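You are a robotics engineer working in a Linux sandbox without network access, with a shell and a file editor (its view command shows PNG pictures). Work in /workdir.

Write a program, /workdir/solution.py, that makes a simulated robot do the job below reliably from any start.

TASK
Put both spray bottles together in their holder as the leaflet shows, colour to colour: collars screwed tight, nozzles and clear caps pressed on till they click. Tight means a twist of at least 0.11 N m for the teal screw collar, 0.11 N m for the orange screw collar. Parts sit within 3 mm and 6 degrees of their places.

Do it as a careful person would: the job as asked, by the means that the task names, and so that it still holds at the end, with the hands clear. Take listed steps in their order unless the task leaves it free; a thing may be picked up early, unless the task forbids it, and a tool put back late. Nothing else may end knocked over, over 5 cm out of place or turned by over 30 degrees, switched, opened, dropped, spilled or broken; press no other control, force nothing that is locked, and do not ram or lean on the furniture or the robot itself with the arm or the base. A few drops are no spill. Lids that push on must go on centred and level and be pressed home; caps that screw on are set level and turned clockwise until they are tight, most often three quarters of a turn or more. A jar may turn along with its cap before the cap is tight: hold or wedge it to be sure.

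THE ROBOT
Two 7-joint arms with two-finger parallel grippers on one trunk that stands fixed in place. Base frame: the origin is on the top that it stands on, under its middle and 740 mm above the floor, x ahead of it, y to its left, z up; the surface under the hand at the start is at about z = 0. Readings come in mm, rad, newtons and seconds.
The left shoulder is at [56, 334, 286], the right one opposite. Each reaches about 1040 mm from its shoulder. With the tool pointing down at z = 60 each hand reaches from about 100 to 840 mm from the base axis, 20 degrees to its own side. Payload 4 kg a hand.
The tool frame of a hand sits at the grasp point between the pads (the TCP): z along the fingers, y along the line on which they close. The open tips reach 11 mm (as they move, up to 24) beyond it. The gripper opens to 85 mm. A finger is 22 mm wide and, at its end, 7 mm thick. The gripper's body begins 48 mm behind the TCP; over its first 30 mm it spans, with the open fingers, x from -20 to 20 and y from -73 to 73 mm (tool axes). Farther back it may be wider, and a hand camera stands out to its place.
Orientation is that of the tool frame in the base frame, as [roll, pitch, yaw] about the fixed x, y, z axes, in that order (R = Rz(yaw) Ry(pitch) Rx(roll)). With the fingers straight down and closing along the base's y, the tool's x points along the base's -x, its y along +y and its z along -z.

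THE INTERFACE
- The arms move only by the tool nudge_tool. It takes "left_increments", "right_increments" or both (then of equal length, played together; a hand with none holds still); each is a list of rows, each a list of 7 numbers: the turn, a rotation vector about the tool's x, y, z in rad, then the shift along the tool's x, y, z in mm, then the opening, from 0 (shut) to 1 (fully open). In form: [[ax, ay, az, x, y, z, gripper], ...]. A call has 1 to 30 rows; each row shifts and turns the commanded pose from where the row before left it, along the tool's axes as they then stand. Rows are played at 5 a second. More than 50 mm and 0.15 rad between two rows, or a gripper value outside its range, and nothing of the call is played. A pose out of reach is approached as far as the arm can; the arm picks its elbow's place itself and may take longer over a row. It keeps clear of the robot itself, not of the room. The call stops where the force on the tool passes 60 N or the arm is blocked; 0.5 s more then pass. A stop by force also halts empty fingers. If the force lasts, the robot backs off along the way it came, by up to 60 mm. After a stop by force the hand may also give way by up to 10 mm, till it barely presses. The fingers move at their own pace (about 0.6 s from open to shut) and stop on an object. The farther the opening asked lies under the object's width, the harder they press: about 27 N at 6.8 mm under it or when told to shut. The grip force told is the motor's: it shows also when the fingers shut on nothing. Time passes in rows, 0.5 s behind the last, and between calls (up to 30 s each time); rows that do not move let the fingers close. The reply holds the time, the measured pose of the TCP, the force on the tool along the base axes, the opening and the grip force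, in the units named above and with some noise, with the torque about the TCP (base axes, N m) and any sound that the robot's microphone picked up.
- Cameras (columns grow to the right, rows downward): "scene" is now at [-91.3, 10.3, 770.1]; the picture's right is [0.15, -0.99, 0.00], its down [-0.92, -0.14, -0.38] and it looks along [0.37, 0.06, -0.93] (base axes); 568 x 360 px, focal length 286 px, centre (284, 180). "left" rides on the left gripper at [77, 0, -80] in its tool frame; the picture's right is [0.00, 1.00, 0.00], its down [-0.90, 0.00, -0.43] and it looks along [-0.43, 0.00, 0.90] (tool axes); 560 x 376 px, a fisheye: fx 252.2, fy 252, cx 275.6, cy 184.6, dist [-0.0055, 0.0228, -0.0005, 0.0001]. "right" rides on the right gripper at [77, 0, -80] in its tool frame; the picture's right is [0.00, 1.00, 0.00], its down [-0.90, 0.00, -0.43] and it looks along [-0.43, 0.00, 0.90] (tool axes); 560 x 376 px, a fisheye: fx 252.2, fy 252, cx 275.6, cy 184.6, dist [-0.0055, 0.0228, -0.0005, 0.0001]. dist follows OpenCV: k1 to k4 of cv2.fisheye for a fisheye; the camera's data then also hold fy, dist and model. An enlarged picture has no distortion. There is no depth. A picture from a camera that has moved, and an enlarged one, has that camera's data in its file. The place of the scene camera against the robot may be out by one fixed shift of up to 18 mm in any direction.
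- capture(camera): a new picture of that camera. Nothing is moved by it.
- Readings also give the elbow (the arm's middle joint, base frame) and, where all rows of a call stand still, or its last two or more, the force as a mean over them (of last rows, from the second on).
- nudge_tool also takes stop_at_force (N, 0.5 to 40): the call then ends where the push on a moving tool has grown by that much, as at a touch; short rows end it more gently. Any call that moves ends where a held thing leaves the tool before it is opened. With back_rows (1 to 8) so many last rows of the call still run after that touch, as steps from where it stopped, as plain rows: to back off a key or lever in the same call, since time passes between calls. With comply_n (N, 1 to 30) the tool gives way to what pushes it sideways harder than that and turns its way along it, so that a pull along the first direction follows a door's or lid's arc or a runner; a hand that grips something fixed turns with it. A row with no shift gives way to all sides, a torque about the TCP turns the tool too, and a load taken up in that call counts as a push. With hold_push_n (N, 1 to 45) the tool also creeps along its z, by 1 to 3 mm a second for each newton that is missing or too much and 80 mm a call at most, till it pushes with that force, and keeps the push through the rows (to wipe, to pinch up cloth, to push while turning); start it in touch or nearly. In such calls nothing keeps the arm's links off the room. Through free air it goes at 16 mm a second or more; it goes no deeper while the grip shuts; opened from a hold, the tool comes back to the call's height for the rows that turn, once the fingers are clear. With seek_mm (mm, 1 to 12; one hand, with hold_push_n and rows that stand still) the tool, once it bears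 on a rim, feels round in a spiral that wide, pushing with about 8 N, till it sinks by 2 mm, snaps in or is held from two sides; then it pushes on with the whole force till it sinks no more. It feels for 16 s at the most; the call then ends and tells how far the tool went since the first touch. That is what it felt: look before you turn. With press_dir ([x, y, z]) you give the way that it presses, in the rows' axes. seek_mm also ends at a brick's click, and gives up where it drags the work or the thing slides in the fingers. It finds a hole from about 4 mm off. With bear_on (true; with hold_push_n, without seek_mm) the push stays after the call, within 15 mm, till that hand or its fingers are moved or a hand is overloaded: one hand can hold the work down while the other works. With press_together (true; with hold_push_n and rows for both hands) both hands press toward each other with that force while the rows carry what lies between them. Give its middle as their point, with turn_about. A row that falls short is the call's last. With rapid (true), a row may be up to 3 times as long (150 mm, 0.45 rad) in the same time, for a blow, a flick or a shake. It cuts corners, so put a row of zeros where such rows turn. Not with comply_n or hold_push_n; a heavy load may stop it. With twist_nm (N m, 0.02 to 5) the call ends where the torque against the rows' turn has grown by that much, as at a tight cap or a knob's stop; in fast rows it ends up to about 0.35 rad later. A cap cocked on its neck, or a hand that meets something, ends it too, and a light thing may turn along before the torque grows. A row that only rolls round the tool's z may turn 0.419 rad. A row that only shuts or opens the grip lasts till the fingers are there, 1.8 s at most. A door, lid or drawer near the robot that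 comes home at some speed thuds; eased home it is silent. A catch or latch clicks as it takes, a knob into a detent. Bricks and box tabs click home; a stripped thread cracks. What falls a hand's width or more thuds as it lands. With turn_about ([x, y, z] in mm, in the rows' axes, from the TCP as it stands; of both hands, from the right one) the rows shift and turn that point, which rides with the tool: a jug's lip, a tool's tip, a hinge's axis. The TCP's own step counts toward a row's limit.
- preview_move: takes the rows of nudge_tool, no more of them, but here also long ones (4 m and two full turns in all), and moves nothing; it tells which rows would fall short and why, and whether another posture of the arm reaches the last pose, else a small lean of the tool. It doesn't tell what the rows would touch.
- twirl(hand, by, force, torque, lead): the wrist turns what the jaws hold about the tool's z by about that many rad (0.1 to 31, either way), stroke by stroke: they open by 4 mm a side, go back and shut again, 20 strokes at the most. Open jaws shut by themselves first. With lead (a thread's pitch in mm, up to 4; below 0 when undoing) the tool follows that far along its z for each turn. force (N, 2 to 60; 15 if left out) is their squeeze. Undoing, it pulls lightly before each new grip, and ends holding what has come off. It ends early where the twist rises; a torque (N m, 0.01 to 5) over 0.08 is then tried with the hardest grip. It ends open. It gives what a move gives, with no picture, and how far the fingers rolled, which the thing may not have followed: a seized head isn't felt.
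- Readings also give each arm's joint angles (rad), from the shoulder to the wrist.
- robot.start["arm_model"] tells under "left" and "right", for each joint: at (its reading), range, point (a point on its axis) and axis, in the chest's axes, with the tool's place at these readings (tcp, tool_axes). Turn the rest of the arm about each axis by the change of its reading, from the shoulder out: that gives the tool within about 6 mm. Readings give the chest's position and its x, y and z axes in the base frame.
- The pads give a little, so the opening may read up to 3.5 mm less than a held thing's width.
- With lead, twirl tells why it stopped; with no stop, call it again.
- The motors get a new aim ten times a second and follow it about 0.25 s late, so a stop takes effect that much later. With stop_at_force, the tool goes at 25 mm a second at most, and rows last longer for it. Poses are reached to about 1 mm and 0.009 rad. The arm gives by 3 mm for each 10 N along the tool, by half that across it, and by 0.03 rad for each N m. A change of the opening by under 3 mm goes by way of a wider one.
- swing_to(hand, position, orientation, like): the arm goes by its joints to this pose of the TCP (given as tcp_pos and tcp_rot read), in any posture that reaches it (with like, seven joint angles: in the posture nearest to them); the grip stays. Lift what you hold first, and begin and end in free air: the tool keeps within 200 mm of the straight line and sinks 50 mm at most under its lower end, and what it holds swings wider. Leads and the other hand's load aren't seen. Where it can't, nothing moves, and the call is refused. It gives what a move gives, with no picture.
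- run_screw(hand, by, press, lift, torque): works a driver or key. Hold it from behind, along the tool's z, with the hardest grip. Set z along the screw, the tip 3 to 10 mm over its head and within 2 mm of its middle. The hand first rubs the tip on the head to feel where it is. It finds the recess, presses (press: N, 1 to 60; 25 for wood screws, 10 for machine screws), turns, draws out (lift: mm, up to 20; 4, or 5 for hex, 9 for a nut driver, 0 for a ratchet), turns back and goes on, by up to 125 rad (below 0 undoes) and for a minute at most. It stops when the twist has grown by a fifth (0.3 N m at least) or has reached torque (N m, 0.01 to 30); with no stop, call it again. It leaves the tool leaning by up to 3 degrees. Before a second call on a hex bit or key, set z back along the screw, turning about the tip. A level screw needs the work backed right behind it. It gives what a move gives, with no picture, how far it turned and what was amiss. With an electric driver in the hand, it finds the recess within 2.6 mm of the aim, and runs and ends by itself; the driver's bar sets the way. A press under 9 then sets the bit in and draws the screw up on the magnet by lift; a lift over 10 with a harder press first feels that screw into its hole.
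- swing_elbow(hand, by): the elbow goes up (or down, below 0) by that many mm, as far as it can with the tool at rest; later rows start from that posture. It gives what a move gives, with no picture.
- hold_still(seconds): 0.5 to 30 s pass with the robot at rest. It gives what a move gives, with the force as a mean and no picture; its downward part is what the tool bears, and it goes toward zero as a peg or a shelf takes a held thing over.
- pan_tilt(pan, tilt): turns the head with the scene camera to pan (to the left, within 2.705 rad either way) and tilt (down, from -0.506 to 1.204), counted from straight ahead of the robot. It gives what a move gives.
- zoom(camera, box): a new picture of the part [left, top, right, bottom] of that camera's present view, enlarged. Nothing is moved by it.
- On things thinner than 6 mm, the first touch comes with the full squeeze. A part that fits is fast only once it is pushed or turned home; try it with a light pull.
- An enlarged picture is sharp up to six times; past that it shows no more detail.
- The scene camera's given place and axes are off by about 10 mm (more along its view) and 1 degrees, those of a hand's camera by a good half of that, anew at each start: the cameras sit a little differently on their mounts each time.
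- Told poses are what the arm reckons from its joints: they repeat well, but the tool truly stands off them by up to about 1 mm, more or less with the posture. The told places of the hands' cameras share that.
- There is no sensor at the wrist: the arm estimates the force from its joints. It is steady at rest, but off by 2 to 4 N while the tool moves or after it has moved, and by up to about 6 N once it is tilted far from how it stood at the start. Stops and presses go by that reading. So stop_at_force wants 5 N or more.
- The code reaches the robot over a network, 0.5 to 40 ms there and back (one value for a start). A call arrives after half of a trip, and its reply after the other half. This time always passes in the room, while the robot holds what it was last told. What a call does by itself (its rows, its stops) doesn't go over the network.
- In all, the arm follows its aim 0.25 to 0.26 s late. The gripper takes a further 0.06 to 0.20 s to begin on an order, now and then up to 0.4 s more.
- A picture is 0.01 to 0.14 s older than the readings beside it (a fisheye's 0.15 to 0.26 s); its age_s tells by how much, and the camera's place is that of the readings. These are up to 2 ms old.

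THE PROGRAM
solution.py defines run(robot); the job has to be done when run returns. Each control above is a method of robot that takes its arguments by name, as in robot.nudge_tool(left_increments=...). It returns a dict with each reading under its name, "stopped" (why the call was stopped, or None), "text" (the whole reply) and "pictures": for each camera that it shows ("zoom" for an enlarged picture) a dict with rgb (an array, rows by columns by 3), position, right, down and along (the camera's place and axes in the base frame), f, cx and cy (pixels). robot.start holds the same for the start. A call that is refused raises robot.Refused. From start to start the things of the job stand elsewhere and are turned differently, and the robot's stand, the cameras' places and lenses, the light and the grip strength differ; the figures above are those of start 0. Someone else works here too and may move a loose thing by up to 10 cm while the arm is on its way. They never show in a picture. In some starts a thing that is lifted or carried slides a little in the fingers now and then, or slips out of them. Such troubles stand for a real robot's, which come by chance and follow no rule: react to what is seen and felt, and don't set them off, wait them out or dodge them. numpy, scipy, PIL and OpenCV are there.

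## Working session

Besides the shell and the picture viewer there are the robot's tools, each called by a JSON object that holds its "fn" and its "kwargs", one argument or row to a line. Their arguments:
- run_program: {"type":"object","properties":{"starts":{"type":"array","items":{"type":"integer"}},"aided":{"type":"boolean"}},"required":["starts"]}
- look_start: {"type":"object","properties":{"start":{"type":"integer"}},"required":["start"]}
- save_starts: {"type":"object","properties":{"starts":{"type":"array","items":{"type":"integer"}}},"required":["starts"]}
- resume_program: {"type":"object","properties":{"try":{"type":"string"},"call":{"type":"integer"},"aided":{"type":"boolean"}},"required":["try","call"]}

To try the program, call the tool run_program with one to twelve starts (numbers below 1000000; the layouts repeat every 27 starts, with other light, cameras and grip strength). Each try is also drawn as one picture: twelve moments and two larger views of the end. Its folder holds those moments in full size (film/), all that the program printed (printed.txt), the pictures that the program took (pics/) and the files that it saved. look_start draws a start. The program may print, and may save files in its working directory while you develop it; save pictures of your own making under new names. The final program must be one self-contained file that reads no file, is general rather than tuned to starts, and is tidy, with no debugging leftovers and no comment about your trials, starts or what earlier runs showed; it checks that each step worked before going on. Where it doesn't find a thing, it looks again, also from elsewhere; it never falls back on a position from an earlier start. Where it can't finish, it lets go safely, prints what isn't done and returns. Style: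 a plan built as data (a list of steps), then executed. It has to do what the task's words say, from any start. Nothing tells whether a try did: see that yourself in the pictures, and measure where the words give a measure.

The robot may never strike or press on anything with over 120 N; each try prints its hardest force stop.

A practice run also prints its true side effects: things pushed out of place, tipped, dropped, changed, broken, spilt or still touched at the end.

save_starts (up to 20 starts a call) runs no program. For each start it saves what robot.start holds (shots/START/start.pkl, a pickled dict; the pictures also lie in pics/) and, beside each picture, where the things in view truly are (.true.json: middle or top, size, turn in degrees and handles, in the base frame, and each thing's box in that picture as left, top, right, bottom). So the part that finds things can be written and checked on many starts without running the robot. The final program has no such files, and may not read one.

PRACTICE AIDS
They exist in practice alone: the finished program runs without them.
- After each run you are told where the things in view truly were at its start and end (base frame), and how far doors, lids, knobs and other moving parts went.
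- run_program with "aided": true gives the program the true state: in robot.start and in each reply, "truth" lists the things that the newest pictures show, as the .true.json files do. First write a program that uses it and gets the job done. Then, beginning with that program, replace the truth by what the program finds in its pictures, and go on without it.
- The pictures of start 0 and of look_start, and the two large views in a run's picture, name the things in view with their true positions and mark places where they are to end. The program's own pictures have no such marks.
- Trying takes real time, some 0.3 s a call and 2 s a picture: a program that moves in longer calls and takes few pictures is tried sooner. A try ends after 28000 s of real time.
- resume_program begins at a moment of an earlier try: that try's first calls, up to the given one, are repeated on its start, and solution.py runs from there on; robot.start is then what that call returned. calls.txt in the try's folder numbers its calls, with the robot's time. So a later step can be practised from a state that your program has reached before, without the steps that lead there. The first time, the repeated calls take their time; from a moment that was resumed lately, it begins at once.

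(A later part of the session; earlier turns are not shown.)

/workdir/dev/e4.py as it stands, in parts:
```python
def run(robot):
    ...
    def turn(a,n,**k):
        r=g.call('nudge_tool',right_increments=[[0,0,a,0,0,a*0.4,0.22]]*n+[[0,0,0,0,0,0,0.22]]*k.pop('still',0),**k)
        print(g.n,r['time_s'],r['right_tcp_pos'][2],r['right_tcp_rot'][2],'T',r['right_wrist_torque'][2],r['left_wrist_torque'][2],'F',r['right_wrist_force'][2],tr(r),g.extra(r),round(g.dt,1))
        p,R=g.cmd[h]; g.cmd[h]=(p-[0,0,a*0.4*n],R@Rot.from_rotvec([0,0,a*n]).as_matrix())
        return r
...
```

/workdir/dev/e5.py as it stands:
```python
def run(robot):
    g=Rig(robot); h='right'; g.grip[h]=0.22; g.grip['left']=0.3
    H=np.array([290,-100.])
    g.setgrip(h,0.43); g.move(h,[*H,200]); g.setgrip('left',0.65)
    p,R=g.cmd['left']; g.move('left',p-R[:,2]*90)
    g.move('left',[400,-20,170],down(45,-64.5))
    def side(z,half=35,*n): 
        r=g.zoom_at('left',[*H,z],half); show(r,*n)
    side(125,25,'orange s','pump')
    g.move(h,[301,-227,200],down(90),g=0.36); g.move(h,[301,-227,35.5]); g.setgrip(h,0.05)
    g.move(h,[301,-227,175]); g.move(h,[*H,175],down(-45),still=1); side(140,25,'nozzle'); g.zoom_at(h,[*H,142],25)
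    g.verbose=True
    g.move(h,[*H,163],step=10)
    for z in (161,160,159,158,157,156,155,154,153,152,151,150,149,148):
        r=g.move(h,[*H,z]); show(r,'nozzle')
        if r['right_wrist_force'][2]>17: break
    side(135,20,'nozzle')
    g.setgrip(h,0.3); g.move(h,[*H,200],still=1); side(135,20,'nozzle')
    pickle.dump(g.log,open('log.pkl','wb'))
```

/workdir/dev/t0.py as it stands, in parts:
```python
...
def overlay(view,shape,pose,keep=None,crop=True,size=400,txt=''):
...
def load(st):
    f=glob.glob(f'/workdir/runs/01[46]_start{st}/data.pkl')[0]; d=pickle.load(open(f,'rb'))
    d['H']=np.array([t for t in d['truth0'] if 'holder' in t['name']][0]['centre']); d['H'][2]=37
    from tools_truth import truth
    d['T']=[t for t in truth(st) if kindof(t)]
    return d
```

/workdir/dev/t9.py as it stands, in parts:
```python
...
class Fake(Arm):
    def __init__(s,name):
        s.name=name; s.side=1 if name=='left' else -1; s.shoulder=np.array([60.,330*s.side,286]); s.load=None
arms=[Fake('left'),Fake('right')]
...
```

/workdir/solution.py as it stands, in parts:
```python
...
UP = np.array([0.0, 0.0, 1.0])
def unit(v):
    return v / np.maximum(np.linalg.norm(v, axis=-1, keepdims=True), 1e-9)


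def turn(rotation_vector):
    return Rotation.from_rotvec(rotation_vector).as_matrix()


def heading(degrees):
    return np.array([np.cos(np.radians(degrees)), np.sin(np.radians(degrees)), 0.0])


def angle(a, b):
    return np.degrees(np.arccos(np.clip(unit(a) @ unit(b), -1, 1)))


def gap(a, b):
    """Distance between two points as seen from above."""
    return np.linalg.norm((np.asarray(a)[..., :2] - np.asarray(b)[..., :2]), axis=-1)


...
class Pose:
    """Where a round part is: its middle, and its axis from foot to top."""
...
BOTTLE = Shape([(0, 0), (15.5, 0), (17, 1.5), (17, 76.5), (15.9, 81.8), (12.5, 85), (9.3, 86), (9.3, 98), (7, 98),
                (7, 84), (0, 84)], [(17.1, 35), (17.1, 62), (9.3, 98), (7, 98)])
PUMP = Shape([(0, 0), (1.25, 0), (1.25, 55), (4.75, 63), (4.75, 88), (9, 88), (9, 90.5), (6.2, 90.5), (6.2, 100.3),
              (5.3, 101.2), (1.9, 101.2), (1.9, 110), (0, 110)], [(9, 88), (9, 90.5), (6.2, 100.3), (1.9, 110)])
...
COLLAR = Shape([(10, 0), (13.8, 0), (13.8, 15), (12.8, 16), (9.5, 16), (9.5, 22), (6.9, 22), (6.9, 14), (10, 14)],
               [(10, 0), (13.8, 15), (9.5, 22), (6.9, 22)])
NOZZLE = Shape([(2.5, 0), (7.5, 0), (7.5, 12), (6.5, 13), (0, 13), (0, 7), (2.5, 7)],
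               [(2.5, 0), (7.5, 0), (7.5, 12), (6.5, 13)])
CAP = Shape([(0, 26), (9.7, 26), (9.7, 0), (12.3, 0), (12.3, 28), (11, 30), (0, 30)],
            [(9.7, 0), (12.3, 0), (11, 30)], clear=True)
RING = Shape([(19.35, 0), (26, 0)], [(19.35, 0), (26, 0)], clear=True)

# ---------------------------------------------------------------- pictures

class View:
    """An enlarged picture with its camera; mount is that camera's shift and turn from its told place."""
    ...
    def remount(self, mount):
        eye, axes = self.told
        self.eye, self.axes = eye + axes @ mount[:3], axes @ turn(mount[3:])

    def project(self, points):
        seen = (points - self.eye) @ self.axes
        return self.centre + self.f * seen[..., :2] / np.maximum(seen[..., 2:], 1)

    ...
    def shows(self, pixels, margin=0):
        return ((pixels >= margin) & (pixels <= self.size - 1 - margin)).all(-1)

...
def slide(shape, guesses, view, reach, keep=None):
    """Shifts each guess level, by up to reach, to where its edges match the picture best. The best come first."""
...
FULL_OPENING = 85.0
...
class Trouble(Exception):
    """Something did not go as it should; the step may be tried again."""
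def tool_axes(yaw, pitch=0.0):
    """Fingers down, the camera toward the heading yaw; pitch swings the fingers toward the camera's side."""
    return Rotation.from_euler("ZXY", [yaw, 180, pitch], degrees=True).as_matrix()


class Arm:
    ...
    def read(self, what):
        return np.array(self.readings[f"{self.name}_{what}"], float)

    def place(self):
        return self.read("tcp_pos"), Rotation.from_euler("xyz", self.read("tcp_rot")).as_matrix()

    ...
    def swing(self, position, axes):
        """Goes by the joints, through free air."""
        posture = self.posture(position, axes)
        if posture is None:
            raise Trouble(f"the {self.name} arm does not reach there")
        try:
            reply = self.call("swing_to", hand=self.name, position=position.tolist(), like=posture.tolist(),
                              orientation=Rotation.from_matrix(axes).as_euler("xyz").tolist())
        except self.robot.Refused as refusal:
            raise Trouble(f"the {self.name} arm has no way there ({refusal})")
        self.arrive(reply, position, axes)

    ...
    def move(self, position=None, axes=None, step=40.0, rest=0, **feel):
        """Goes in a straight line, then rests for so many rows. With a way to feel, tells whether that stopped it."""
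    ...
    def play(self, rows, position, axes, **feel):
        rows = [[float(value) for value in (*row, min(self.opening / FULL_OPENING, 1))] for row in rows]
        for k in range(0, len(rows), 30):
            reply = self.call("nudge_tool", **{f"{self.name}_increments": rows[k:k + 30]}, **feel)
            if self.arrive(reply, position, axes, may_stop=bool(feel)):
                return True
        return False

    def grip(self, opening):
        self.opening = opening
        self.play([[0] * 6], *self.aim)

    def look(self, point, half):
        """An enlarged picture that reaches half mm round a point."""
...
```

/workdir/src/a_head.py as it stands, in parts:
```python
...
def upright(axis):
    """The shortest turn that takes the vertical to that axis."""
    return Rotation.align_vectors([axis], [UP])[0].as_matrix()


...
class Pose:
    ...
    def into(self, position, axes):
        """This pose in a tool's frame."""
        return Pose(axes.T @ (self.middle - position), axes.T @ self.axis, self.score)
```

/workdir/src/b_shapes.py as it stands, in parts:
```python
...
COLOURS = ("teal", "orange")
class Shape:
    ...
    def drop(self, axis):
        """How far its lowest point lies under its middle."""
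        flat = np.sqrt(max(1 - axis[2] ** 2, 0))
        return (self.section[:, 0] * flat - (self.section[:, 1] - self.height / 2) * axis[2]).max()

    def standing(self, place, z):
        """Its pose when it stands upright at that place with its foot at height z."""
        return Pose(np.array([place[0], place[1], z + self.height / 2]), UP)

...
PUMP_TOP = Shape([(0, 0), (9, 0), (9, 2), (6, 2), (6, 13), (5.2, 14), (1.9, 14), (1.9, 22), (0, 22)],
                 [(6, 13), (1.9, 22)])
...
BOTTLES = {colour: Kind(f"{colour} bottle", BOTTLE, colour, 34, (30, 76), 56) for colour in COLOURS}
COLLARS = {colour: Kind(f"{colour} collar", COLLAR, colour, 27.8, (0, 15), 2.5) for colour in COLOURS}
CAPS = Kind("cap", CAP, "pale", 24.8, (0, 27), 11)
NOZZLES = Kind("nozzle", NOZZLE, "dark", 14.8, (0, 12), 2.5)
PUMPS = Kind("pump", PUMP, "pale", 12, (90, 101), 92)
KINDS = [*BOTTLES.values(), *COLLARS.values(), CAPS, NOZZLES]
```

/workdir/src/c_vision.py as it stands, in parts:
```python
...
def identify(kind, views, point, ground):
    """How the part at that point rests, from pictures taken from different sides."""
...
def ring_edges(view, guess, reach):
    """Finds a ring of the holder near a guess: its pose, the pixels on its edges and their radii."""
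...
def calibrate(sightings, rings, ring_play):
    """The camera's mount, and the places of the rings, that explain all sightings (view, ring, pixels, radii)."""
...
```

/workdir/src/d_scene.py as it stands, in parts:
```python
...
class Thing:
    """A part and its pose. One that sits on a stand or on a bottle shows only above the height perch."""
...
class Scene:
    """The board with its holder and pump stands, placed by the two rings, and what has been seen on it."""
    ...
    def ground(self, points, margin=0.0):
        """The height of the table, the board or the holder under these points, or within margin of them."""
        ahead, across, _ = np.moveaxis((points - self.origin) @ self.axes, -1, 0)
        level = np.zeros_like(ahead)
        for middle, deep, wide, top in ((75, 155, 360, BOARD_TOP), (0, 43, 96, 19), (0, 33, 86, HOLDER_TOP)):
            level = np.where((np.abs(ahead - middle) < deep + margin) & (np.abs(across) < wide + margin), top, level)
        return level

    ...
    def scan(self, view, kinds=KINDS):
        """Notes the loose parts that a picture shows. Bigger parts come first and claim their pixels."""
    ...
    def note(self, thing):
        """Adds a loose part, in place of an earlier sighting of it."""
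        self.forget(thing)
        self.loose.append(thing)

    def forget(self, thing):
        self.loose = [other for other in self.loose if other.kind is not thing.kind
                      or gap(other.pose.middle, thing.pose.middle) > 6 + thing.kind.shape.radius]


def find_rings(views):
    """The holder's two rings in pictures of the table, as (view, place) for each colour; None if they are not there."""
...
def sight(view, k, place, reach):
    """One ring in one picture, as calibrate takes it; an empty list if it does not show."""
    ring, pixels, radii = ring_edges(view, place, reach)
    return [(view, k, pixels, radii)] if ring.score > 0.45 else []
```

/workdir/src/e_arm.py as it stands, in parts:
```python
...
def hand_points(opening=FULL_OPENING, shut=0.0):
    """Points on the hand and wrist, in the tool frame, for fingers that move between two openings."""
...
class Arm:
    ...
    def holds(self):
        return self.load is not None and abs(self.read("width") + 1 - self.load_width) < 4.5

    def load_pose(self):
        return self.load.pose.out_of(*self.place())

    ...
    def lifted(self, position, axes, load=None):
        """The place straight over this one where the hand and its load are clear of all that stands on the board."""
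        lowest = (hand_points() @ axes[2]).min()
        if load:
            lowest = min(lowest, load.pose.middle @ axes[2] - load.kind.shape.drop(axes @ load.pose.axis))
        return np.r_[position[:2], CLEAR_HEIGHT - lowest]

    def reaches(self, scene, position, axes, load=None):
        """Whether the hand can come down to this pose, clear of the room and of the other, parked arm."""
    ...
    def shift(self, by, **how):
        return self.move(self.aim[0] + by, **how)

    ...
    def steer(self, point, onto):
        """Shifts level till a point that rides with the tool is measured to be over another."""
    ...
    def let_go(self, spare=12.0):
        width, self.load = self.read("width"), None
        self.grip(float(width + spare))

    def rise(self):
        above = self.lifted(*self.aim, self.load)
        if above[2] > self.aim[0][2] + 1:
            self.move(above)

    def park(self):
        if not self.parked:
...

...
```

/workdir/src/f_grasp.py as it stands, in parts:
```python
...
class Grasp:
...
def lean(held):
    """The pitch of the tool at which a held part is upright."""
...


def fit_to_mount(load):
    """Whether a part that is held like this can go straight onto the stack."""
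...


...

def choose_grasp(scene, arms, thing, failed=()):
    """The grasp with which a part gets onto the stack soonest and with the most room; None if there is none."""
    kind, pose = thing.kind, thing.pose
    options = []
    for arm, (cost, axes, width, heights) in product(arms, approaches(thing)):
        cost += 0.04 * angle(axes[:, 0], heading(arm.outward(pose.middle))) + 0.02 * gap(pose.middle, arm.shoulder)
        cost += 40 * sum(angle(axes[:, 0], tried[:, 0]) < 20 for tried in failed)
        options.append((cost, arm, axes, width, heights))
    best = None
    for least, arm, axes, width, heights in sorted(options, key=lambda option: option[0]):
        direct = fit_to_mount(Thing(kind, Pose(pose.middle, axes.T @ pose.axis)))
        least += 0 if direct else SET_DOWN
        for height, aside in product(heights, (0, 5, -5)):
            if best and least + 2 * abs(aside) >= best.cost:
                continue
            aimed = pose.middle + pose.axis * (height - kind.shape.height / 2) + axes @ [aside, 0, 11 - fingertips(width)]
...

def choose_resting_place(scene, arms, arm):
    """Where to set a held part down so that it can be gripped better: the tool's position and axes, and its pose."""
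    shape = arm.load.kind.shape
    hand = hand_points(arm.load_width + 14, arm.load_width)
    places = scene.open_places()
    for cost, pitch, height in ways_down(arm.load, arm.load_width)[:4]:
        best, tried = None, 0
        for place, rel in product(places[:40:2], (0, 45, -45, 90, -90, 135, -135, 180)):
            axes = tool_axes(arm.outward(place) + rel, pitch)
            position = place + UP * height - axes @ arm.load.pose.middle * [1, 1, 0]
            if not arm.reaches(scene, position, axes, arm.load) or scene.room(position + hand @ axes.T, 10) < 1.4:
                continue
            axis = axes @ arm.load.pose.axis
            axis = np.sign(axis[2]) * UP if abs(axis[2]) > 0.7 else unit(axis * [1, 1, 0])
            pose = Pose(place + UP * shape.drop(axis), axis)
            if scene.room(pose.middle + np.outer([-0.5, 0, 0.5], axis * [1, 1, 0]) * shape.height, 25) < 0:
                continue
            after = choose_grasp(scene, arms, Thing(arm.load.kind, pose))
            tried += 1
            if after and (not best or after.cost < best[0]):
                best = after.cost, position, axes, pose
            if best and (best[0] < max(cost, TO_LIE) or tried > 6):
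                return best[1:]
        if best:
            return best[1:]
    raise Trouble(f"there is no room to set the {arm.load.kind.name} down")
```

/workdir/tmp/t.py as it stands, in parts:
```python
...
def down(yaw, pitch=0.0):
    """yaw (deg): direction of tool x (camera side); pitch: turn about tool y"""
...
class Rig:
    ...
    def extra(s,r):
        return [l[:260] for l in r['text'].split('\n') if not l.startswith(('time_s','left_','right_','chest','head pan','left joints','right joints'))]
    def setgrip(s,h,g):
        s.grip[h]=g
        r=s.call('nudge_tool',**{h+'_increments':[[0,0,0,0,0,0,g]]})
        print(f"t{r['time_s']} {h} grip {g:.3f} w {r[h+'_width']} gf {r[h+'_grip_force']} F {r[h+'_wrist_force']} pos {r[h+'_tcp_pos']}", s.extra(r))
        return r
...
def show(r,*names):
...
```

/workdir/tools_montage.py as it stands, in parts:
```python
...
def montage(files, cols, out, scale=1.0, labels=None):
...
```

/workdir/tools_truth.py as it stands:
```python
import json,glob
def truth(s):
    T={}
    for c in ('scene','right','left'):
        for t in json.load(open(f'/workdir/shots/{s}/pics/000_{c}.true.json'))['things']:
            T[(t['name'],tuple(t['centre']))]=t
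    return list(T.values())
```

```bash
cd /workdir; python3 - <<'E'
s=open('src/f_grasp.py').read()
s=s.replace("        cost += 40 * sum(angle(axes[:, 0], tried[:, 0]) < 20 for tried in failed)\n","        cost += 5 * arm.parked + 40 * sum(angle(axes[:, 0], tried[:, 0]) < 20 for tried in failed)\n")
open('src/f_grasp.py','w').write(s)
s=open('dev/t9.py').read()
s=s.replace("s.load=None","s.load=None; s.parked=False")
open('dev/t9.py','w').write(s)
E
cat > src/g_job.py <<'E'
# ---------------------------------------------------------------- the job

@dataclass(frozen=True)
class Top:
    """What is to be seen on a stack: a shape, the height of its foot, and the height above which it shows."""
    shape: Shape
    foot: float
    perch: float


@dataclass(frozen=True)
class Seat:
    """How a part goes on. Its foot meets the stack at the height entry and is in place at the height home."""
    onto: Top
    entry: float
    home: float
    result: Top
    clicks: bool = False


BARE_RING, BARE_NECK, BARE_PUMP = Top(RING, HOLDER_TOP, 0), Top(BOTTLE, 15, 60), Top(PUMP_TOP, 113, 113)
LOOSE_COLLAR, TIGHT_COLLAR, BARE_STEM = Top(COLLAR, 109, 109), Top(COLLAR, 101.5, 102.5), Top(PUMP_TOP, 113, 124.5)
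IN_RING = Seat(BARE_RING, HOLDER_TOP, 15, BARE_NECK)
IN_NECK = Seat(BARE_NECK, 113, 25, BARE_PUMP)
ON_NECK = Seat(BARE_PUMP, 127, 109, LOOSE_COLLAR)
ON_STEM = Seat(BARE_STEM, 135, 128, Top(NOZZLE, 128, 128), clicks=True)
ON_COLLAR = Seat(TIGHT_COLLAR, 141, 117.5, Top(CAP, 117.5, 124), clicks=True)

SQUEEZE = 9.0
THREAD_LEAD = 2.8
TIGHT_TWIST = 0.14


class Job:
    def __init__(self, robot):
        self.robot = robot
        readings = dict(robot.start)
        self.arms = [Arm(robot, name, readings) for name in ("left", "right")]
        self.scene = None
        self.head_mount = np.zeros(6)
        self.failed_grasps = []
        self.disturbed = False

    # ---- getting about

    def travel(self, arm, position, axes, alone=True):
        """Brings a hand to the clear height over a position; the other arm makes way."""
        for other in self.arms:
            if other is not arm and alone:
                other.park()
        arm.rise()
        above = arm.lifted(position, axes, arm.load)
        arm.swing(np.r_[above[:2], max(above[2], position[2])], axes)

    def handiest(self, point):
        return sorted(self.arms, key=lambda arm: gap(point, arm.shoulder) + 150 * arm.parked)

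    # ---- looking

    def overview(self):
        """Enlarged pictures of the whole table from the head, with both arms out of the way."""
        for arm in self.arms:
            arm.park()
        self.robot.pan_tilt(pan=0, tilt=1.13)
        whole = View(self.robot.capture(camera="scene")["pictures"]["scene"])
        views = []
        for xs, ys in product(((40, 330), (260, 550)), ((-580, -130), (-200, 250), (180, 630))):
            pixels = whole.project(np.array(list(product(xs, ys, [10.0]))))
            box = np.r_[np.maximum(pixels.min(0), 0), np.minimum(pixels.max(0), whole.size)]
            views.append(View(self.robot.zoom(camera="scene", box=box.tolist())["pictures"]["zoom"], self.head_mount))
        return views

    def survey(self):
        for view in self.overview():
            self.scene.scan(view)
        self.disturbed = False

    def get_ready(self):
        """Finds the holder, sets all three cameras right by its rings, and notes where the parts are."""
        views = self.overview()
        seen = find_rings(views)
        found = seen or self.seek_holder()
        rings = np.array([place for _, place in found])
        self.scene = Scene(rings)
        for arm in self.arms:
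            rings = self.tune(arm, rings)
        self.scene = Scene(rings)
        if seen:
            sightings = [one for k, (view, place) in enumerate(seen) for one in sight(view, k, place, 5)]
            self.head_mount = calibrate(sightings, rings, 0.1)[0]
        for view in views:
            view.remount(self.head_mount)
            self.scene.scan(view)

    def seek_holder(self):
        for point in np.array(list(product((280, 400), (50, -150, 250), [300.0]))):
            arm = self.arms[point[1] < 0]
            self.travel(arm, point, tool_axes(arm.outward(point)))
            found = find_rings([arm.look(point * [1, 1, 0], 220)])
            if found:
                return found
        raise Trouble("the holder is not to be found")

    def tune(self, arm, rings):
        """Learns how a hand's camera sits on its mount by looking at the rings from several poses."""
        middle, sightings = rings.mean(0), []
        for ahead, height, rel in ((0, 320, 0), (130, 220, 0), (0, 160, -120), (0, 160, 0), (0, 160, 120)):
            position, axes = np.r_[middle[0] + ahead, middle[1], height], tool_axes(arm.outward(middle) + rel)
            if sightings:
                arm.move(position, axes)
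            else:
                self.travel(arm, position, axes)
            view = arm.look(middle, 110)
            sightings += [one for k in (0, 1) for one in sight(view, k, rings[k], 30)]
        if len(sightings) < 6:
            raise Trouble(f"the {arm.name} camera does not show the holder")
        arm.mount, rings, miss = calibrate(sightings, rings, 50)
        if miss > 0.8:
            raise Trouble(f"the pictures of the {arm.name} camera do not agree")
        return rings

    def vantage(self, point):
        """An arm, a position and two turns of the tool from which to look at a point."""
        for away, rel, arm in product((0, 50, 100, 150, 200), (0, 90, -90), self.handiest(point)):
            for way in (0, 45, -45, 90, -90, 180):
                position = np.r_[point[:2], 204] + away * heading(arm.outward(point) + way)
                turns = [tool_axes(arm.outward(position) + rel + side) for side in (-35, 35)]
                if all(arm.reaches(self.scene, position, axes) for axes in turns):
                    return arm, position, turns
        return None

    def inspect(self, lead):
        """Looks closely at a place where a part may be; gives the part if it is there or near."""
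        kind, scene = lead.kind, self.scene
        vantage = self.vantage(lead.pose.middle)
        if not vantage:
            return None
        arm, position, turns = vantage
        self.travel(arm, position, turns[0])
        arm.opening = FULL_OPENING
        scene.forget(lead)
        seen = scene.scan(arm.look(lead.pose.middle * [1, 1, 0], 140), KINDS + [PUMPS] * (kind is PUMPS and not lead.perch))
        if lead.perch:
            thing = lead
        else:
            thing = min((thing for thing in seen if thing.kind is kind), default=None,
                        key=lambda thing: gap(thing.pose.middle, lead.pose.middle) - 200 * thing.merit)
        if not thing:
            return None
        scene.forget(thing)
        point, half = self.window(thing)
        views = [arm.look(point, half + 12)]
        arm.move(axes=turns[1])
        views.append(arm.look(point, half + 12))
        if thing.perch:
            pose = self.pinpoint(kind.shape, thing.pose, views, thing.shows)
        else:
            pose = identify(kind, views, point, scene.ground)
        if pose.score < (0.33 if kind.tint == "pale" else 0.45):
            return None
        thing = Thing(kind, pose, 1.0, thing.perch)
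        scene.note(thing)
        return thing

    @staticmethod
    def window(thing):
        """The middle of what shows of a part, and how far that reaches."""
        shape, pose = thing.kind.shape, thing.pose
        hidden = max(thing.perch - pose.middle[2] + shape.height / 2, 0) if thing.perch else 0
        return pose.middle + pose.axis * hidden / 2, np.hypot(shape.radius, (shape.height - hidden) / 2)

    @staticmethod
    def pinpoint(shape, guess, views, shows, rises=(0,), play=(2, 2, 1, 0.02, 0.02, 0.02)):
        """The pose of a part that is near a guess, or higher than that by one of the given rises."""
        guesses = [Pose(guess.middle + UP * rise, guess.axis) for rise in rises]
        guesses += [slide(shape, [guess], views[0], 6, shows)[0] for guess in guesses]
        return max((fit(shape, guess, views, play, reach=1.5, keep=shows) for guess in guesses),
                   key=lambda pose: pose.score)

    def leads(self, kind):
        """Places where a part may be: where it was seen, then where the head sees it now, then all over the table."""
        def known(least):
            things = [thing for thing in self.scene.loose if thing.kind is kind and thing.merit > least]
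            return sorted(things, key=lambda thing: -thing.merit - 0.2 * (self.scene.ground(thing.pose.middle, 60) > 0))

        if self.disturbed:
            self.survey()
        yield from known(0.28)
        self.survey()
        yield from known(0.2)
        for ahead, across in product((120, -70), (250, -250, 80, -80, 430, -430)):
            yield Thing(kind, Pose(self.scene.point(ahead, across, 10), UP))

    def find(self, kind):
        for lead in self.leads(kind):
            thing = self.inspect(lead)
            if thing:
                return thing
        raise Trouble(f"no {kind.name} is to be found")

    def look_at_stack(self, arm, colour, top, rises=(0,), yaws=(-50, 50), alone=True):
        """Measures the top of a stack from two sides, with the hand over it."""
        guess = top.shape.standing(self.scene.rings[colour], top.foot)
        pitch = round(lean(arm.load.pose)) if arm.load else 0
        views = []
        for rel in yaws:
            axes = tool_axes(arm.outward(guess.middle) + rel, pitch)
            if views:
                arm.move(axes=axes)
            else:
                self.travel(arm, guess.middle, axes, alone)
            point = np.r_[guess.middle[:2], max(guess.middle[2], top.perch + top.shape.height / 3 * bool(top.perch))]
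            views.append(arm.look(point, top.shape.radius + top.shape.height / 4 + 10))
        play = (2, 2, 3, 0.05, 0.05, 0.05) if len(rises) > 1 else (2, 2, 0.7, 0.01, 0.01, 0.01)
        return self.pinpoint(top.shape, guess, views, lambda points: points[:, 2] > top.perch - 0.5, rises, play)

    def look_at_load(self, arm):
        """Measures how the part sits in the fingers now."""
        shape, expected = arm.load.kind.shape, arm.load_pose()
        view = arm.look(expected.middle, np.hypot(shape.radius, shape.height / 2) + 12)
        poses = [fit(shape, Pose(expected.middle - UP * slid, expected.axis), [view],
                     [0.3, 0.3, 3, 0.01, 0.06, 0.01], arm.place()[1], reach=1.5) for slid in (0, 2.5, 5, 8)]
        pose = max(poses, key=lambda pose: pose.score)
        arm.load.pose = pose.into(*arm.place())

    # ---- handling

    def pick(self, thing):
        """Grips a part after a last look, and lifts it; gives the arm that has it."""
        kind, shape = thing.kind, thing.kind.shape
        grasp = choose_grasp(self.scene, self.arms, thing, self.failed_grasps)
        if not grasp:
            raise Trouble(f"there is no room to grip the {kind.name}")
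        arm = grasp.arm
        held = thing.pose.into(grasp.position, grasp.axes)
        lowest = grasp.position[2] + (hand_points(grasp.opening, grasp.width) @ grasp.axes[2]).min()
        descent = thing.pose.middle[2] + shape.drop(-thing.pose.axis) + 12 - lowest
        self.travel(arm, grasp.position, grasp.axes)
        arm.opening = grasp.opening
        arm.move(grasp.position + UP * descent)
        point, half = self.window(thing)
        turns = 0.03 * (thing.pose.tilt > 5)
        pose = fit(shape, thing.pose, [arm.look(point, half + 8)], [2, 2, 0.05, 1e-4, 1e-4, turns + 1e-4],
                   keep=thing.shows)
        if pose.score < 0.6 * thing.pose.score:
            raise Trouble(f"the {kind.name} is no longer where it was")
        self.failed_grasps.append(grasp.axes)
        arm.steer(held.middle, pose.middle)
        if arm.shift(-UP * (arm.place()[0][2] - grasp.position[2]), step=5, stop_at_force=8):
            raise Trouble(f"the fingers met something beside the {kind.name}")
        held = pose.into(*arm.place())
        arm.grip(grasp.width - SQUEEZE)
        held.middle[1] = 0
        held.axis = unit(held.axis * ([0, 1, 0] if abs(held.axis[1]) > 0.7 else [1, 0, 1]))
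        arm.load, arm.load_width = Thing(kind, held), grasp.width
        if not arm.holds():
            arm.let_go(grasp.opening - arm.read("width"))
            raise Trouble(f"the fingers missed the {kind.name}")
        self.failed_grasps.pop()
        self.scene.forget(thing)
        if thing.perch:
            arm.shift(UP * (thing.perch - pose.middle[2] + shape.height / 2 + 12), step=15)
        arm.rise()
        return arm

    def set_down(self, arm):
        """Puts the held part on a free place of the board, upright if it can."""
        kind = arm.load.kind
        self.look_at_load(arm)
        position, axes, pose = choose_resting_place(self.scene, self.arms, arm)
        self.travel(arm, position, axes)
        arm.move(position + UP * 12, rest=1)
        arm.shift(-UP * (arm.place()[0][2] - position[2]), step=2, stop_at_force=6)
        arm.let_go()
        self.scene.note(Thing(kind, pose, 2.0))
        arm.shift(UP * 20, step=10)
        arm.rise()

    def fetch(self, kind):
        """Gets a part into a hand the right way up, setting it down and gripping it anew where it has to."""
        for _ in range(5):
            arm = self.pick(self.find(kind))
            if fit_to_mount(arm.load):
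                return arm
            self.set_down(arm)
        raise Trouble(f"the {kind.name} could not be turned upright")

    def insert(self, arm, colour, seat):
        """Lowers the held part onto the stack and pushes it home; tells whether it got there."""
        shape = arm.load.kind.shape
        target = self.look_at_stack(arm, colour, seat.onto)
        if target.score < 0.3:
            raise Trouble(f"the {colour} stack is not as it should be")
        self.look_at_load(arm)
        if not fit_to_mount(arm.load):
            raise Trouble(f"the {arm.load.kind.name} has turned in the fingers")
        held = arm.load.pose
        foot = held.middle - held.axis * shape.height / 2
        axes = upright(arm.load_pose().axis).T @ arm.aim[1]
        arm.move(np.r_[target.middle[:2], seat.entry + 4] - axes @ foot, axes)
        arm.steer(foot + held.axis * (88 if shape is PUMP else 0), target.middle)

        def above_home():
            return arm.load_pose().middle[2] - shape.height / 2 - seat.home

        heard = len(arm.sounds)
        if seat.clicks:
            arm.shift(-UP * (above_home() + 6), step=2, stop_at_force=14)
            return len(arm.sounds) > heard and above_home() < 2
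        arm.shift(-UP * (above_home() + 1), step=5 if shape is PUMP else 2.5, stop_at_force=7)
        return above_home() < 2

    def mount(self, colour, kind, seat):
        arm = self.fetch(kind)
        for _ in range(3):
            if self.insert(arm, colour, seat):
                break
            arm.shift(UP * (seat.entry - seat.home), step=10)
        else:
            raise Trouble(f"the {kind.name} does not go home")
        arm.let_go()
        arm.shift(UP * 30, step=15)
        self.check(arm, colour, kind, seat.result)

    def check(self, arm, colour, kind, top):
        """Sees that a part sits in its place, and notes it as built."""
        pose = self.look_at_stack(arm, colour, top, rises=(0, 3, 7), yaws=(50, -50))
        foot = pose.middle[2] - top.shape.height / 2
        if pose.score < 0.3:
            self.disturbed = True
            raise Trouble(f"the {kind.name} is not on the {colour} stack")
        pose.middle = pose.middle - pose.axis * (kind.shape.height - top.shape.height) / 2
        thing = Thing(kind, pose, 3.0, top.perch)
        if abs(foot - top.foot) > 2.5 or pose.tilt > 6:
            self.scene.note(thing)
            raise Trouble(f"the {kind.name} does not sit right on the {colour} stack")
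        self.scene.built = [other for other in self.scene.built
                            if other.kind is not kind or gap(other.pose.middle, pose.middle) > 20] + [thing]

    def steady(self, arm, colour):
        """Takes hold of a bottle from the side, low enough for the other hand to turn its collar."""
        bottle = BOTTLE.standing(self.scene.rings[colour], BARE_NECK.foot)
        options = []
        for yaw, height in product(range(15, 80, 5), (66, 70)):
            axes = tool_axes(arm.side * yaw, -60)
            position = np.r_[bottle.middle[:2], height] - 12 * axes[:, 2]
            own = [thing for thing in self.scene.built if gap(thing.pose.middle, bottle.middle) < 20]
            room = self.scene.room(position + hand_points(54, 34) @ axes.T, 5, own)
            if room > 2 and arm.reaches(self.scene, position, axes):
                options.append((abs(yaw - 45) + height - 3 * min(room, 8), position, axes))
        if not options:
            raise Trouble(f"there is no room to hold the {colour} bottle")
        _, position, axes = min(options, key=lambda option: option[0])
        held = bottle.into(position, axes)
        self.travel(arm, position, axes)
        arm.opening = 54.0
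        arm.move(position - 55 * axes[:, 2])
        pose = fit(BOTTLE, bottle, [arm.look(bottle.middle, 60)], [1.5, 1.5, 0.5, 0.005, 0.005, 0.005],
                   keep=lambda points: (points[:, 2] > HOLDER_TOP + 3) & (points[:, 2] < 97))
        if pose.score < 0.3:
            raise Trouble(f"the {colour} bottle is not in its ring")
        if arm.move(position + (pose.middle - bottle.middle) * [1, 1, 0], step=5, stop_at_force=10):
            raise Trouble(f"the hand met something beside the {colour} bottle")
        arm.steer(held.middle, pose.middle)
        arm.grip(BOTTLES[colour].width - SQUEEZE)

    def stroke(self, arm):
        """Turns the wrist clockwise through its range, following the thread; gives the twist felt along the way."""
        felt = []
        for _ in range(4):
            position, axes = arm.aim
            arm.play([[0, 0, 0.32, 0, 0, 0.32 * THREAD_LEAD / (2 * np.pi)]] * 4,
                     position + axes[:, 2] * 1.28 * THREAD_LEAD / (2 * np.pi), axes @ turn(UP * 1.28))
            felt.append(arm.read("wrist_torque")[2])
        return np.array(felt)

    def tighten(self, colour):
        """One hand holds the bottle while the other screws its collar down till the twist has risen."""
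        kind = COLLARS[colour]
        holder, screwer = self.arms[::1 if (self.scene.rings[colour] - self.scene.origin)[1] > 0 else -1]
        self.steady(holder, colour)
        yaws = (-holder.side * 60, -holder.side * 140)
        collar = self.look_at_stack(screwer, colour, LOOSE_COLLAR, rises=(0, -3.5, -7), yaws=yaws, alone=False)
        if collar.score < 0.3:
            raise Trouble(f"the {kind.name} is not on its bottle")
        start, outward = np.r_[collar.middle[:2], 129], screwer.outward(collar.middle)

        def wind_back(through):
            for rel in through:
                screwer.move(axes=tool_axes(outward + rel))
            screwer.move(start)
            screwer.steer(np.zeros(3), start)

        screwer.opening = kind.width + 9
        wind_back((0, 147))
        idle, twists = self.stroke(screwer), []
        for _ in range(7):
            wind_back((0, 147))
            screwer.grip(kind.width - SQUEEZE)
            twists += list(self.stroke(screwer) - idle)
            screwer.grip(kind.width + 9)
            if np.mean(twists[-3:]) > TIGHT_TWIST:
                break
        else:
            raise Trouble(f"the {kind.name} does not get tight")
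        screwer.rise()
        holder.grip(54.0)
        holder.shift(-55 * holder.aim[1][:, 2], step=15)
        screwer.park()
        self.check(holder, colour, kind, TIGHT_COLLAR)

    # ---- when something has gone wrong

    def free_hands(self):
        """Leaves both hands empty and lifted, with whatever they held put down."""
        for arm in sorted(self.arms, key=lambda arm: -arm.aim[0][2]):
            if arm.load and not arm.holds():
                arm.load, self.disturbed = None, True
            if arm.load:
                arm.rise()
                self.set_down(arm)
            elif arm.read("grip_force") > 5:
                arm.let_go(17)
            arm.rise()


@dataclass(frozen=True)
class Step:
    text: str
    action: object
    colour: str
    arguments: tuple = ()


PLAN = [
    *(Step(f"stand the {c} bottle in the {c} ring", Job.mount, c, (BOTTLES[c], IN_RING)) for c in COLOURS),
    *(Step(f"put a pump into the {c} bottle", Job.mount, c, (PUMPS, IN_NECK)) for c in COLOURS),
    *(step for c in COLOURS for step in (
        Step(f"set the {c} collar on the {c} bottle", Job.mount, c, (COLLARS[c], ON_NECK)),
        Step(f"screw the {c} collar tight", Job.tighten, c))),
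    *(Step(f"press a nozzle onto the {c} bottle", Job.mount, c, (NOZZLES, ON_STEM)) for c in COLOURS),
    *(Step(f"press a cap onto the {c} bottle", Job.mount, c, (CAPS, ON_COLLAR)) for c in COLOURS),
]


def attempt(job, text, action, tries=5):
    """Does one thing, anew after each trouble; tells whether it got done."""
    job.failed_grasps.clear()
    for _ in range(tries):
        try:
            job.free_hands()
            action()
            return True
        except (Trouble, job.robot.Refused) as trouble:
            print(f"{text}: {trouble}")
    return False


def run(robot):
    job = Job(robot)
    ready = attempt(job, "find the holder and the parts", job.get_ready, tries=3)
    undone = []
    for step in PLAN:
        blocked = not ready or any(earlier.colour == step.colour for earlier in undone)
        if blocked or not attempt(job, step.text, lambda: step.action(job, step.colour, *step.arguments)):
            undone.append(step)
    attempt(job, "clear the hands", lambda: [arm.park() for arm in job.arms])
    print("Not done: " + "; ".join(step.text for step in undone) if undone else "Both spray bottles are put together.")
E
cat > dev/dbg.py <<'E'


# ======== development logging (not part of the final program)
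import builtins, time, pickle, traceback, os
np.set_printoptions(precision=2, suppress=True, linewidth=200)
_LOG = open('log.txt', 'w'); _S = {'t': 0, 'n': 0, 'truth': {}, 'pic': 0, 'real': time.time(), 'looks': []}
def _log(*a): builtins.print('%6.1f #%d' % (_S['t'], _S['n']), *a, file=_LOG, flush=True)
def print(*a): builtins.print(*a); _log('PRINT', *a)
def _f(x):
    if isinstance(x, Pose): return 'Pose(%s t%.1f h%.0f s%.2f)' % (x.middle, x.tilt, np.degrees(np.arctan2(x.axis[1], x.axis[0])), x.score)
    if isinstance(x, Thing): return '%s %s m%.2f' % (x.kind.name, _f(x.pose), x.merit)
    if isinstance(x, Arm): return x.name
    if isinstance(x, Kind): return x.name
    if isinstance(x, Top): return 'Top%.1f' % (x.foot + x.shape.height / 2)
    if isinstance(x, Grasp): return 'Grasp(%s %s x%s z%s o%.0f c%.0f)' % (x.arm.name, x.position, x.axes[:, 0], x.axes[:, 2], x.opening, x.cost)
    if isinstance(x, (Seat, Job, Scene, View, Shape)): return ''
    if isinstance(x, (list, tuple)): return '[' + ' '.join(_f(y) for y in x) + ']'
    return str(x).replace('\n', '')
def _tr(name):
    w = name.split()[-1]
    return ' '.join('T(%s t%s)' % (t['centre'], t.get('tilt')) for t in _S['last'] if w in t['name'] and 'holder' not in t['name'] and 'leaflet' not in t['name'])
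def _wrap(owner, name, show=lambda a, r: _f(r), before=None):
    f = owner[name] if isinstance(owner, dict) else getattr(owner, name)
    def g(*a, **k):
        b = before(a) if before else ''
        r = f(*a, **k); _log(name, b, show(a, r)); return r
    if isinstance(owner, dict): owner[name] = g
    else: setattr(owner, name, g)
_wrap(Job, 'inspect', lambda a, r: _f(r) + ' ' + _tr(a[1].kind.name), lambda a: _f(a[1]) + ' ->')
_wrap(Job, 'look_at_stack', lambda a, r: ' '.join(map(_f, a[1:4])) + ' ' + _f(r) + ' ' + ' '.join(_tr(n) for n in ('bottle', 'tube', 'collar', 'nozzle', 'cap')))
_wrap(Job, 'look_at_load', lambda a, r: _f(a[1].load.pose) + ' world ' + _f(a[1].load_pose()) + _tr(a[1].load.kind.name.replace('pump', 'tube')), lambda a: _f(a[1].load.pose) + ' ->')
_wrap(Job, 'insert'); _wrap(Job, 'stroke'); _wrap(Job, 'tune', lambda a, r: _f([a[1].mount, r]))
_wrap(Job, 'survey', lambda a, r: _f(a[0].scene.loose)); _wrap(Job, 'get_ready', lambda a, r: _f(a[0].scene.loose))
_wrap(globals(), 'choose_grasp'); _wrap(globals(), 'choose_resting_place', lambda a, r: _f([r[0], r[1][:, 2], r[2]]))
_fit = fit
def fit(shape, guess, views, play, *a, **k):
    r = _fit(shape, guess, views, play, *a, **k)
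    if traceback.extract_stack(limit=2)[0].name in ('pick', 'steady'): _log('lastlook', _f(r), 'shift', r.middle - guess.middle)
    return r
_attempt = attempt
def attempt(job, text, action, tries=5):
    _log('=== STEP', text, 'real %.0f' % (time.time() - _S['real']))
    if os.environ.get('X') is None and job.scene: pickle.dump((text, job.head_mount, [a.mount for a in job.arms], np.array(list(job.scene.rings.values())), [(t.kind.name, t.pose.middle, t.pose.axis, t.merit, t.perch) for t in job.scene.loose], [(t.kind.name, t.pose.middle, t.pose.axis, t.merit, t.perch) for t in job.scene.built]), open('state_%d.pkl' % _S['n'], 'wb'))
    return _attempt(job, text, action, tries)
class _Robot:
    def __init__(s, robot): s.r = robot; s.start = robot.start; s.Refused = robot.Refused
    def __getattr__(s, name):
        def f(**k):
            _S['n'] += 1
            r = getattr(s.r, name)(**k); _S['t'] = r.get('time_s', _S['t']); _S['last'] = r.get('truth', [])
            extra = [l[:200] for l in r['text'].split('\n') if l and not l.startswith(('time_s', 'left_', 'right_', 'chest', 'head pan', 'left joints', 'right joints'))]
            h = k.get('hand') or ('left' if 'left_increments' in k else 'right')
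            if name == 'zoom':
                z = r['pictures']['zoom']; _S['looks'].append((_S['n'], k['camera'], {q: v for q, v in z.items() if q != 'rgb'}))
            if name in ('nudge_tool', 'swing_to'):
                rows = k.get(h + '_increments', [[0]]); key = (h, 'w')
                if extra or len(k) > 1 and name == 'nudge_tool' or (len(rows) == 1 and name == 'nudge_tool' and _S.get(key) != rows[0][-1]):
                    _log('  ', h, np.array(r[h + '_tcp_pos']), 'F', r[h + '_wrist_force'], 'w', r[h + '_width'], 'g', r[h + '_grip_force'], {q: v for q, v in k.items() if 'incr' not in q and name == 'nudge_tool'} or '', extra or '')
                if name == 'nudge_tool': _S[key] = rows[0][-1]
            return r
        return f
_run = run
def run(robot):
    try: _run(_Robot(robot))
    finally:
        _log('END real %.0f' % (time.time() - _S['real'])); pickle.dump(_S['looks'], open('looks.pkl', 'wb'))
E
cat > build.sh <<'E'
#!/bin/bash
cd /workdir; cat src/[a-y]_*.py "$@" > solution.py; python3 -m pyflakes solution.py 2>/dev/null; python3 -c "import ast;ast.parse(open('/workdir/solution.py').read())"; wc -l solution.py
E
chmod +x build.sh; ./build.sh dev/dbg.py; cd tmp; python3 -c "
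import sys; sys.path.insert(0,'/workdir'); import solution"
```

```text
1401 solution.py
```

{"fn": "run_program", "kwargs": {
  "starts": [1],
  "aided": true
}}

```text
start 1: the program ran to its end; ended at 178 s after 128 calls; force stops 0; side effects: none; picture: runs/017_start1/film.png
truly, at the start (base frame, mm): teal spray bottle middle [449.0, -336.0, 58.0], turned -27.0 degrees; pump with dip tube middle [365.0, -305.0, 68.0], turned -90.0 degrees; orange spray bottle middle [335.0, -184.0, 58.0], turned 92.0 degrees; pump with dip tube middle [365.0, 195.0, 68.0], turned -90.0 degrees; teal screw collar middle [403.0, 4.0, 20.0], turned 177.0 degrees; black spray nozzle middle [301.0, -227.0, 16.0], turned 59.0 degrees; clear dust cap middle [227.0, -56.0, 24.0], turned -25.0 degrees; orange screw collar middle [397.0, -80.0, 20.0], turned -46.0 degrees; black spray nozzle middle [226.0, 253.0, 16.0], turned 50.0 degrees; clear dust cap middle [380.0, 291.0, 24.0], turned -134.0 degrees; spray bottle leaflet middle [656.0, 5.0, 133.0], turned -85.0 degrees; spray project board middle [365.0, -55.0, 51.0], turned -90.0 degrees; bottle holder middle [290.0, -55.0, 23.0], turned -90.0 degrees; orange sock middle [579.0, 412.0, 4.0], its own corners (two of the hem, then the upper outer ends) [[438.0, 449.0, 5.0], [571.0, 347.0, 5.0], [731.0, 419.0, 6.0], [704.0, 470.0, 7.0]], the middle of its top edge [550.0, 417.0, 1.0], 100% lying open
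truly, at the end (base frame, mm): teal spray bottle middle [449.0, -336.0, 58.0], turned -27.0 degrees; pump with dip tube middle [365.0, -305.0, 68.0], turned -90.0 degrees; orange spray bottle middle [335.0, -184.0, 58.0], turned 92.0 degrees; pump with dip tube middle [365.0, 195.0, 68.0], turned -90.0 degrees; teal screw collar middle [403.0, 4.0, 20.0], turned 177.0 degrees; black spray nozzle middle [301.0, -227.0, 16.0], turned 59.0 degrees; clear dust cap middle [227.0, -56.0, 24.0], turned -25.0 degrees; orange screw collar middle [397.0, -80.0, 20.0], turned -46.0 degrees; black spray nozzle middle [226.0, 253.0, 16.0], turned 50.0 degrees; clear dust cap middle [380.0, 291.0, 24.0], turned -134.0 degrees; teal tea towel middle [307.0, 457.0, 9.0], its own corners [[204.0, 579.0, 1.0], [216.0, 335.0, 1.0], [396.0, 332.0, 2.0], [406.0, 577.0, 1.0]], 53% lying open
find the holder and the parts: the right camera does not show the holder
find the holder and the parts: the right camera does not show the holder
find the holder and the parts: the right camera does not show the holder
Not done: stand the teal bottle in the teal ring; stand the orange bottle in the orange ring; put a pump into the teal bottle; put a pump into the orange bottle; set the teal collar on the teal bottle; screw the teal collar tight; set the orange collar on the orange bottle; screw the orange collar tight; press a nozzle onto the teal bottle; press a nozzle onto the orange bottle; press a cap onto the teal bottle; press a cap onto the orange bottle
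```

```bash
cd /workdir; cut -c1-260 runs/017_start1/log.txt | head; ls runs/017_start1/pics | head -20; python3 tools_montage.py tmp/m.png 5 0.45 $(ls runs/017_start1/pics/*zoom*.png | sed -n 7,16p)
```

```text
   0.0 #0 === STEP find the holder and the parts real 0
  37.7 #25 tune  [[-3.72 -2.35  5.33  0.   -0.   -0.01] [[290.98  -9.55  37.  ] [291.06 -99.59  37.  ]]]
  63.3 #42 PRINT find the holder and the parts: the right camera does not show the holder
  90.7 #67 tune  [[-3.59 -2.4   5.49  0.   -0.   -0.  ] [[291.1   -9.53  37.  ] [291.08 -99.48  37.  ]]]
 117.0 #84 PRINT find the holder and the parts: the right camera does not show the holder
 144.4 #109 tune  [[-3.84 -2.92  5.37 -0.   -0.   -0.  ] [[290.93  -9.5   37.  ] [291.02 -99.51  37.  ]]]
 171.9 #126 PRINT find the holder and the parts: the right camera does not show the holder
 171.9 #126 === STEP clear the hands real 210
 178.3 #128 PRINT Not done: stand the teal bottle in the teal ring; stand the orange bottle in the orange ring; put a pump into the teal bottle; put a pump into the orange bottle; set the teal collar on the teal bottle; screw the teal collar tight; set the ora
 178.3 #128 END real 215
000_left.json
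000_left.png
000_right.json
000_right.png
000_scene.json
000_scene.png
006_scene.json
006_scene.png
007_zoom.json
007_zoom.png
008_zoom.json
008_zoom.png
009_zoom.json
009_zoom.png
010_zoom.json
010_zoom.png
011_zoom.json
011_zoom.png
012_zoom.json
012_zoom.png
```

View /workdir/tmp/m.png

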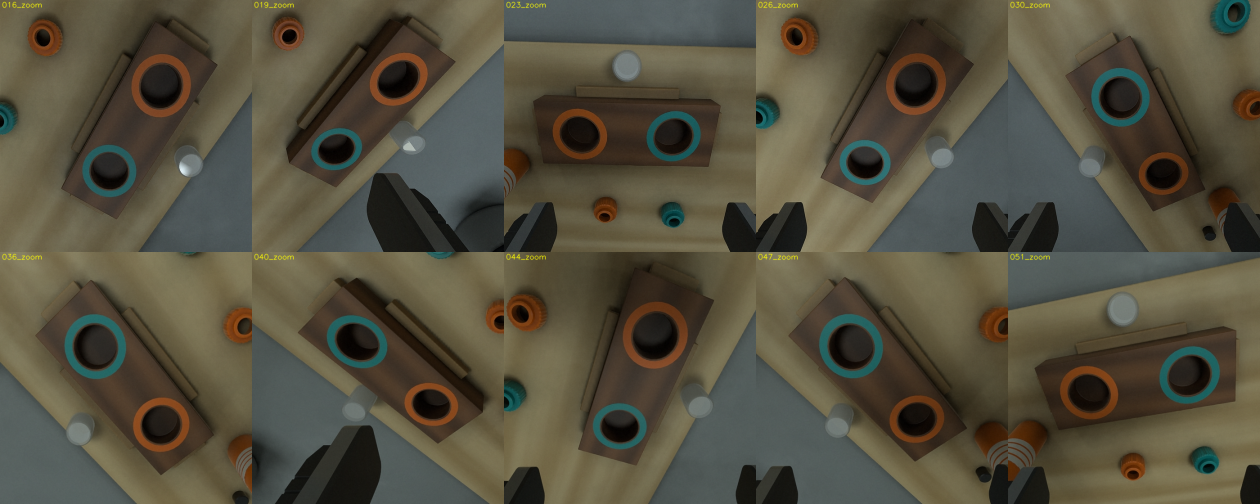

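```bash
cd /workdir; cat runs/017_start1/pics/036_zoom.json; sed -n 24,36p runs/017_start1/calls.txt | cut -c1-150; cat >> dev/t0.py <<'E'
import json
def runview(run,n,mount=np.zeros(6)):
    """the zoom picture of my call number n in a run folder"""
    L=pickle.load(open(f'{run}/looks.pkl','rb')); F=sorted(glob.glob(f'{run}/pics/*_zoom.png'),key=lambda f:int(f.split('/')[-1].split('_')[0]))
    k=[l[0] for l in L].index(n); p=dict(L[k][2]); p['rgb']=cv2.imread(F[k])[:,:,::-1].copy(); return View(p,mount)
def runlooks(run): return [(l[0],l[1]) for l in pickle.load(open(f'{run}/looks.pkl','rb'))]
E
cat > dev/t12.py <<'E'
exec(open('dev/t0.py').read())
run='runs/017_start1'; rings=np.array([[290.98,-9.55,37],[291.06,-99.59,37]]); ims=[]
for n,c in runlooks(run)[6:16]:
    v=runview(run,n)
    for k in (0,1):
        g=slide(RING,[Pose(rings[k],UP)],v,30)[0]; r=ring_edges(v,rings[k],30)[0]
        print(n,c,k,'slide %.2f'%g.score,g.middle-rings[k],'fit %.2f'%r.score)
        ims.append(overlay(v,RING,r,size=150))
montage(ims,10,'tmp/m.png')
E
OMP_NUM_THREADS=1 python3 dev/t12.py
```

```text
{"position": [340.4, 4.1, 400.3], "right": [0.7647, -0.6444, 0.0012], "down": [-0.5823, -0.6903, 0.4294], "along": [-0.2758, -0.3292, -0.9031], "f": 853.1, "cx": 281.1, "cy": 513.0, "age_s": 0.213}24 37.7 s nudge_tool
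25 37.7 s zoom
26 38.7 s nudge_tool
27 46.3 s swing_to
28 49.2 s swing_to
29 50.1 s nudge_tool
30 50.1 s zoom
31 51.7 s nudge_tool
32 52.6 s nudge_tool
33 52.7 s zoom
34 56.2 s nudge_tool
35 57.2 s nudge_tool
36 57.2 s zoom
13 left 0 slide 0.78 [-5.16 -1.52  0.  ] fit 0.87
13 left 1 slide 0.74 [-4.49 -2.67  0.  ] fit 0.91
16 left 0 slide 0.79 [-8.46  0.33  0.  ] fit 0.86
16 left 1 slide 0.76 [-8.6  -1.94  0.  ] fit 0.85
19 left 0 slide 0.80 [2.7  5.54 0.  ] fit 0.92
19 left 1 slide 0.75 [1.35 2.52 0.  ] fit 0.84
22 left 0 slide 0.79 [-4.79  0.59  0.  ] fit 0.84
22 left 1 slide 0.74 [-5.19 -1.63  0.  ] fit 0.91
25 left 0 slide 0.79 [ 3.92 -3.61  0.  ] fit 0.92
25 left 1 slide 0.75 [ 3.26 -5.24  0.  ] fit 0.86
30 right 0 slide 0.70 [3.5  1.87 0.  ] fit 0.51
30 right 1 slide 0.67 [ 4.   -3.41  0.  ] fit 0.55
33 right 0 slide 0.71 [-8.56 -0.41  0.  ] fit 0.44
33 right 1 slide 0.70 [-6.87 -6.84  0.  ] fit 0.40
36 right 0 slide 0.63 [-4.63  1.54  0.  ] fit 0.35
36 right 1 slide 0.58 [-3.68 -8.    0.  ] fit 0.29
39 right 0 slide 0.62 [ 4.76 -0.64  0.  ] fit 0.33
39 right 1 slide 0.61 [ 4.23 -7.42  0.  ] fit 0.34
42 right 0 slide 0.63 [-0.68 11.68  0.  ] fit 0.30
42 right 1 slide 0.59 [-1.59 -0.93  0.  ] fit 0.31
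```

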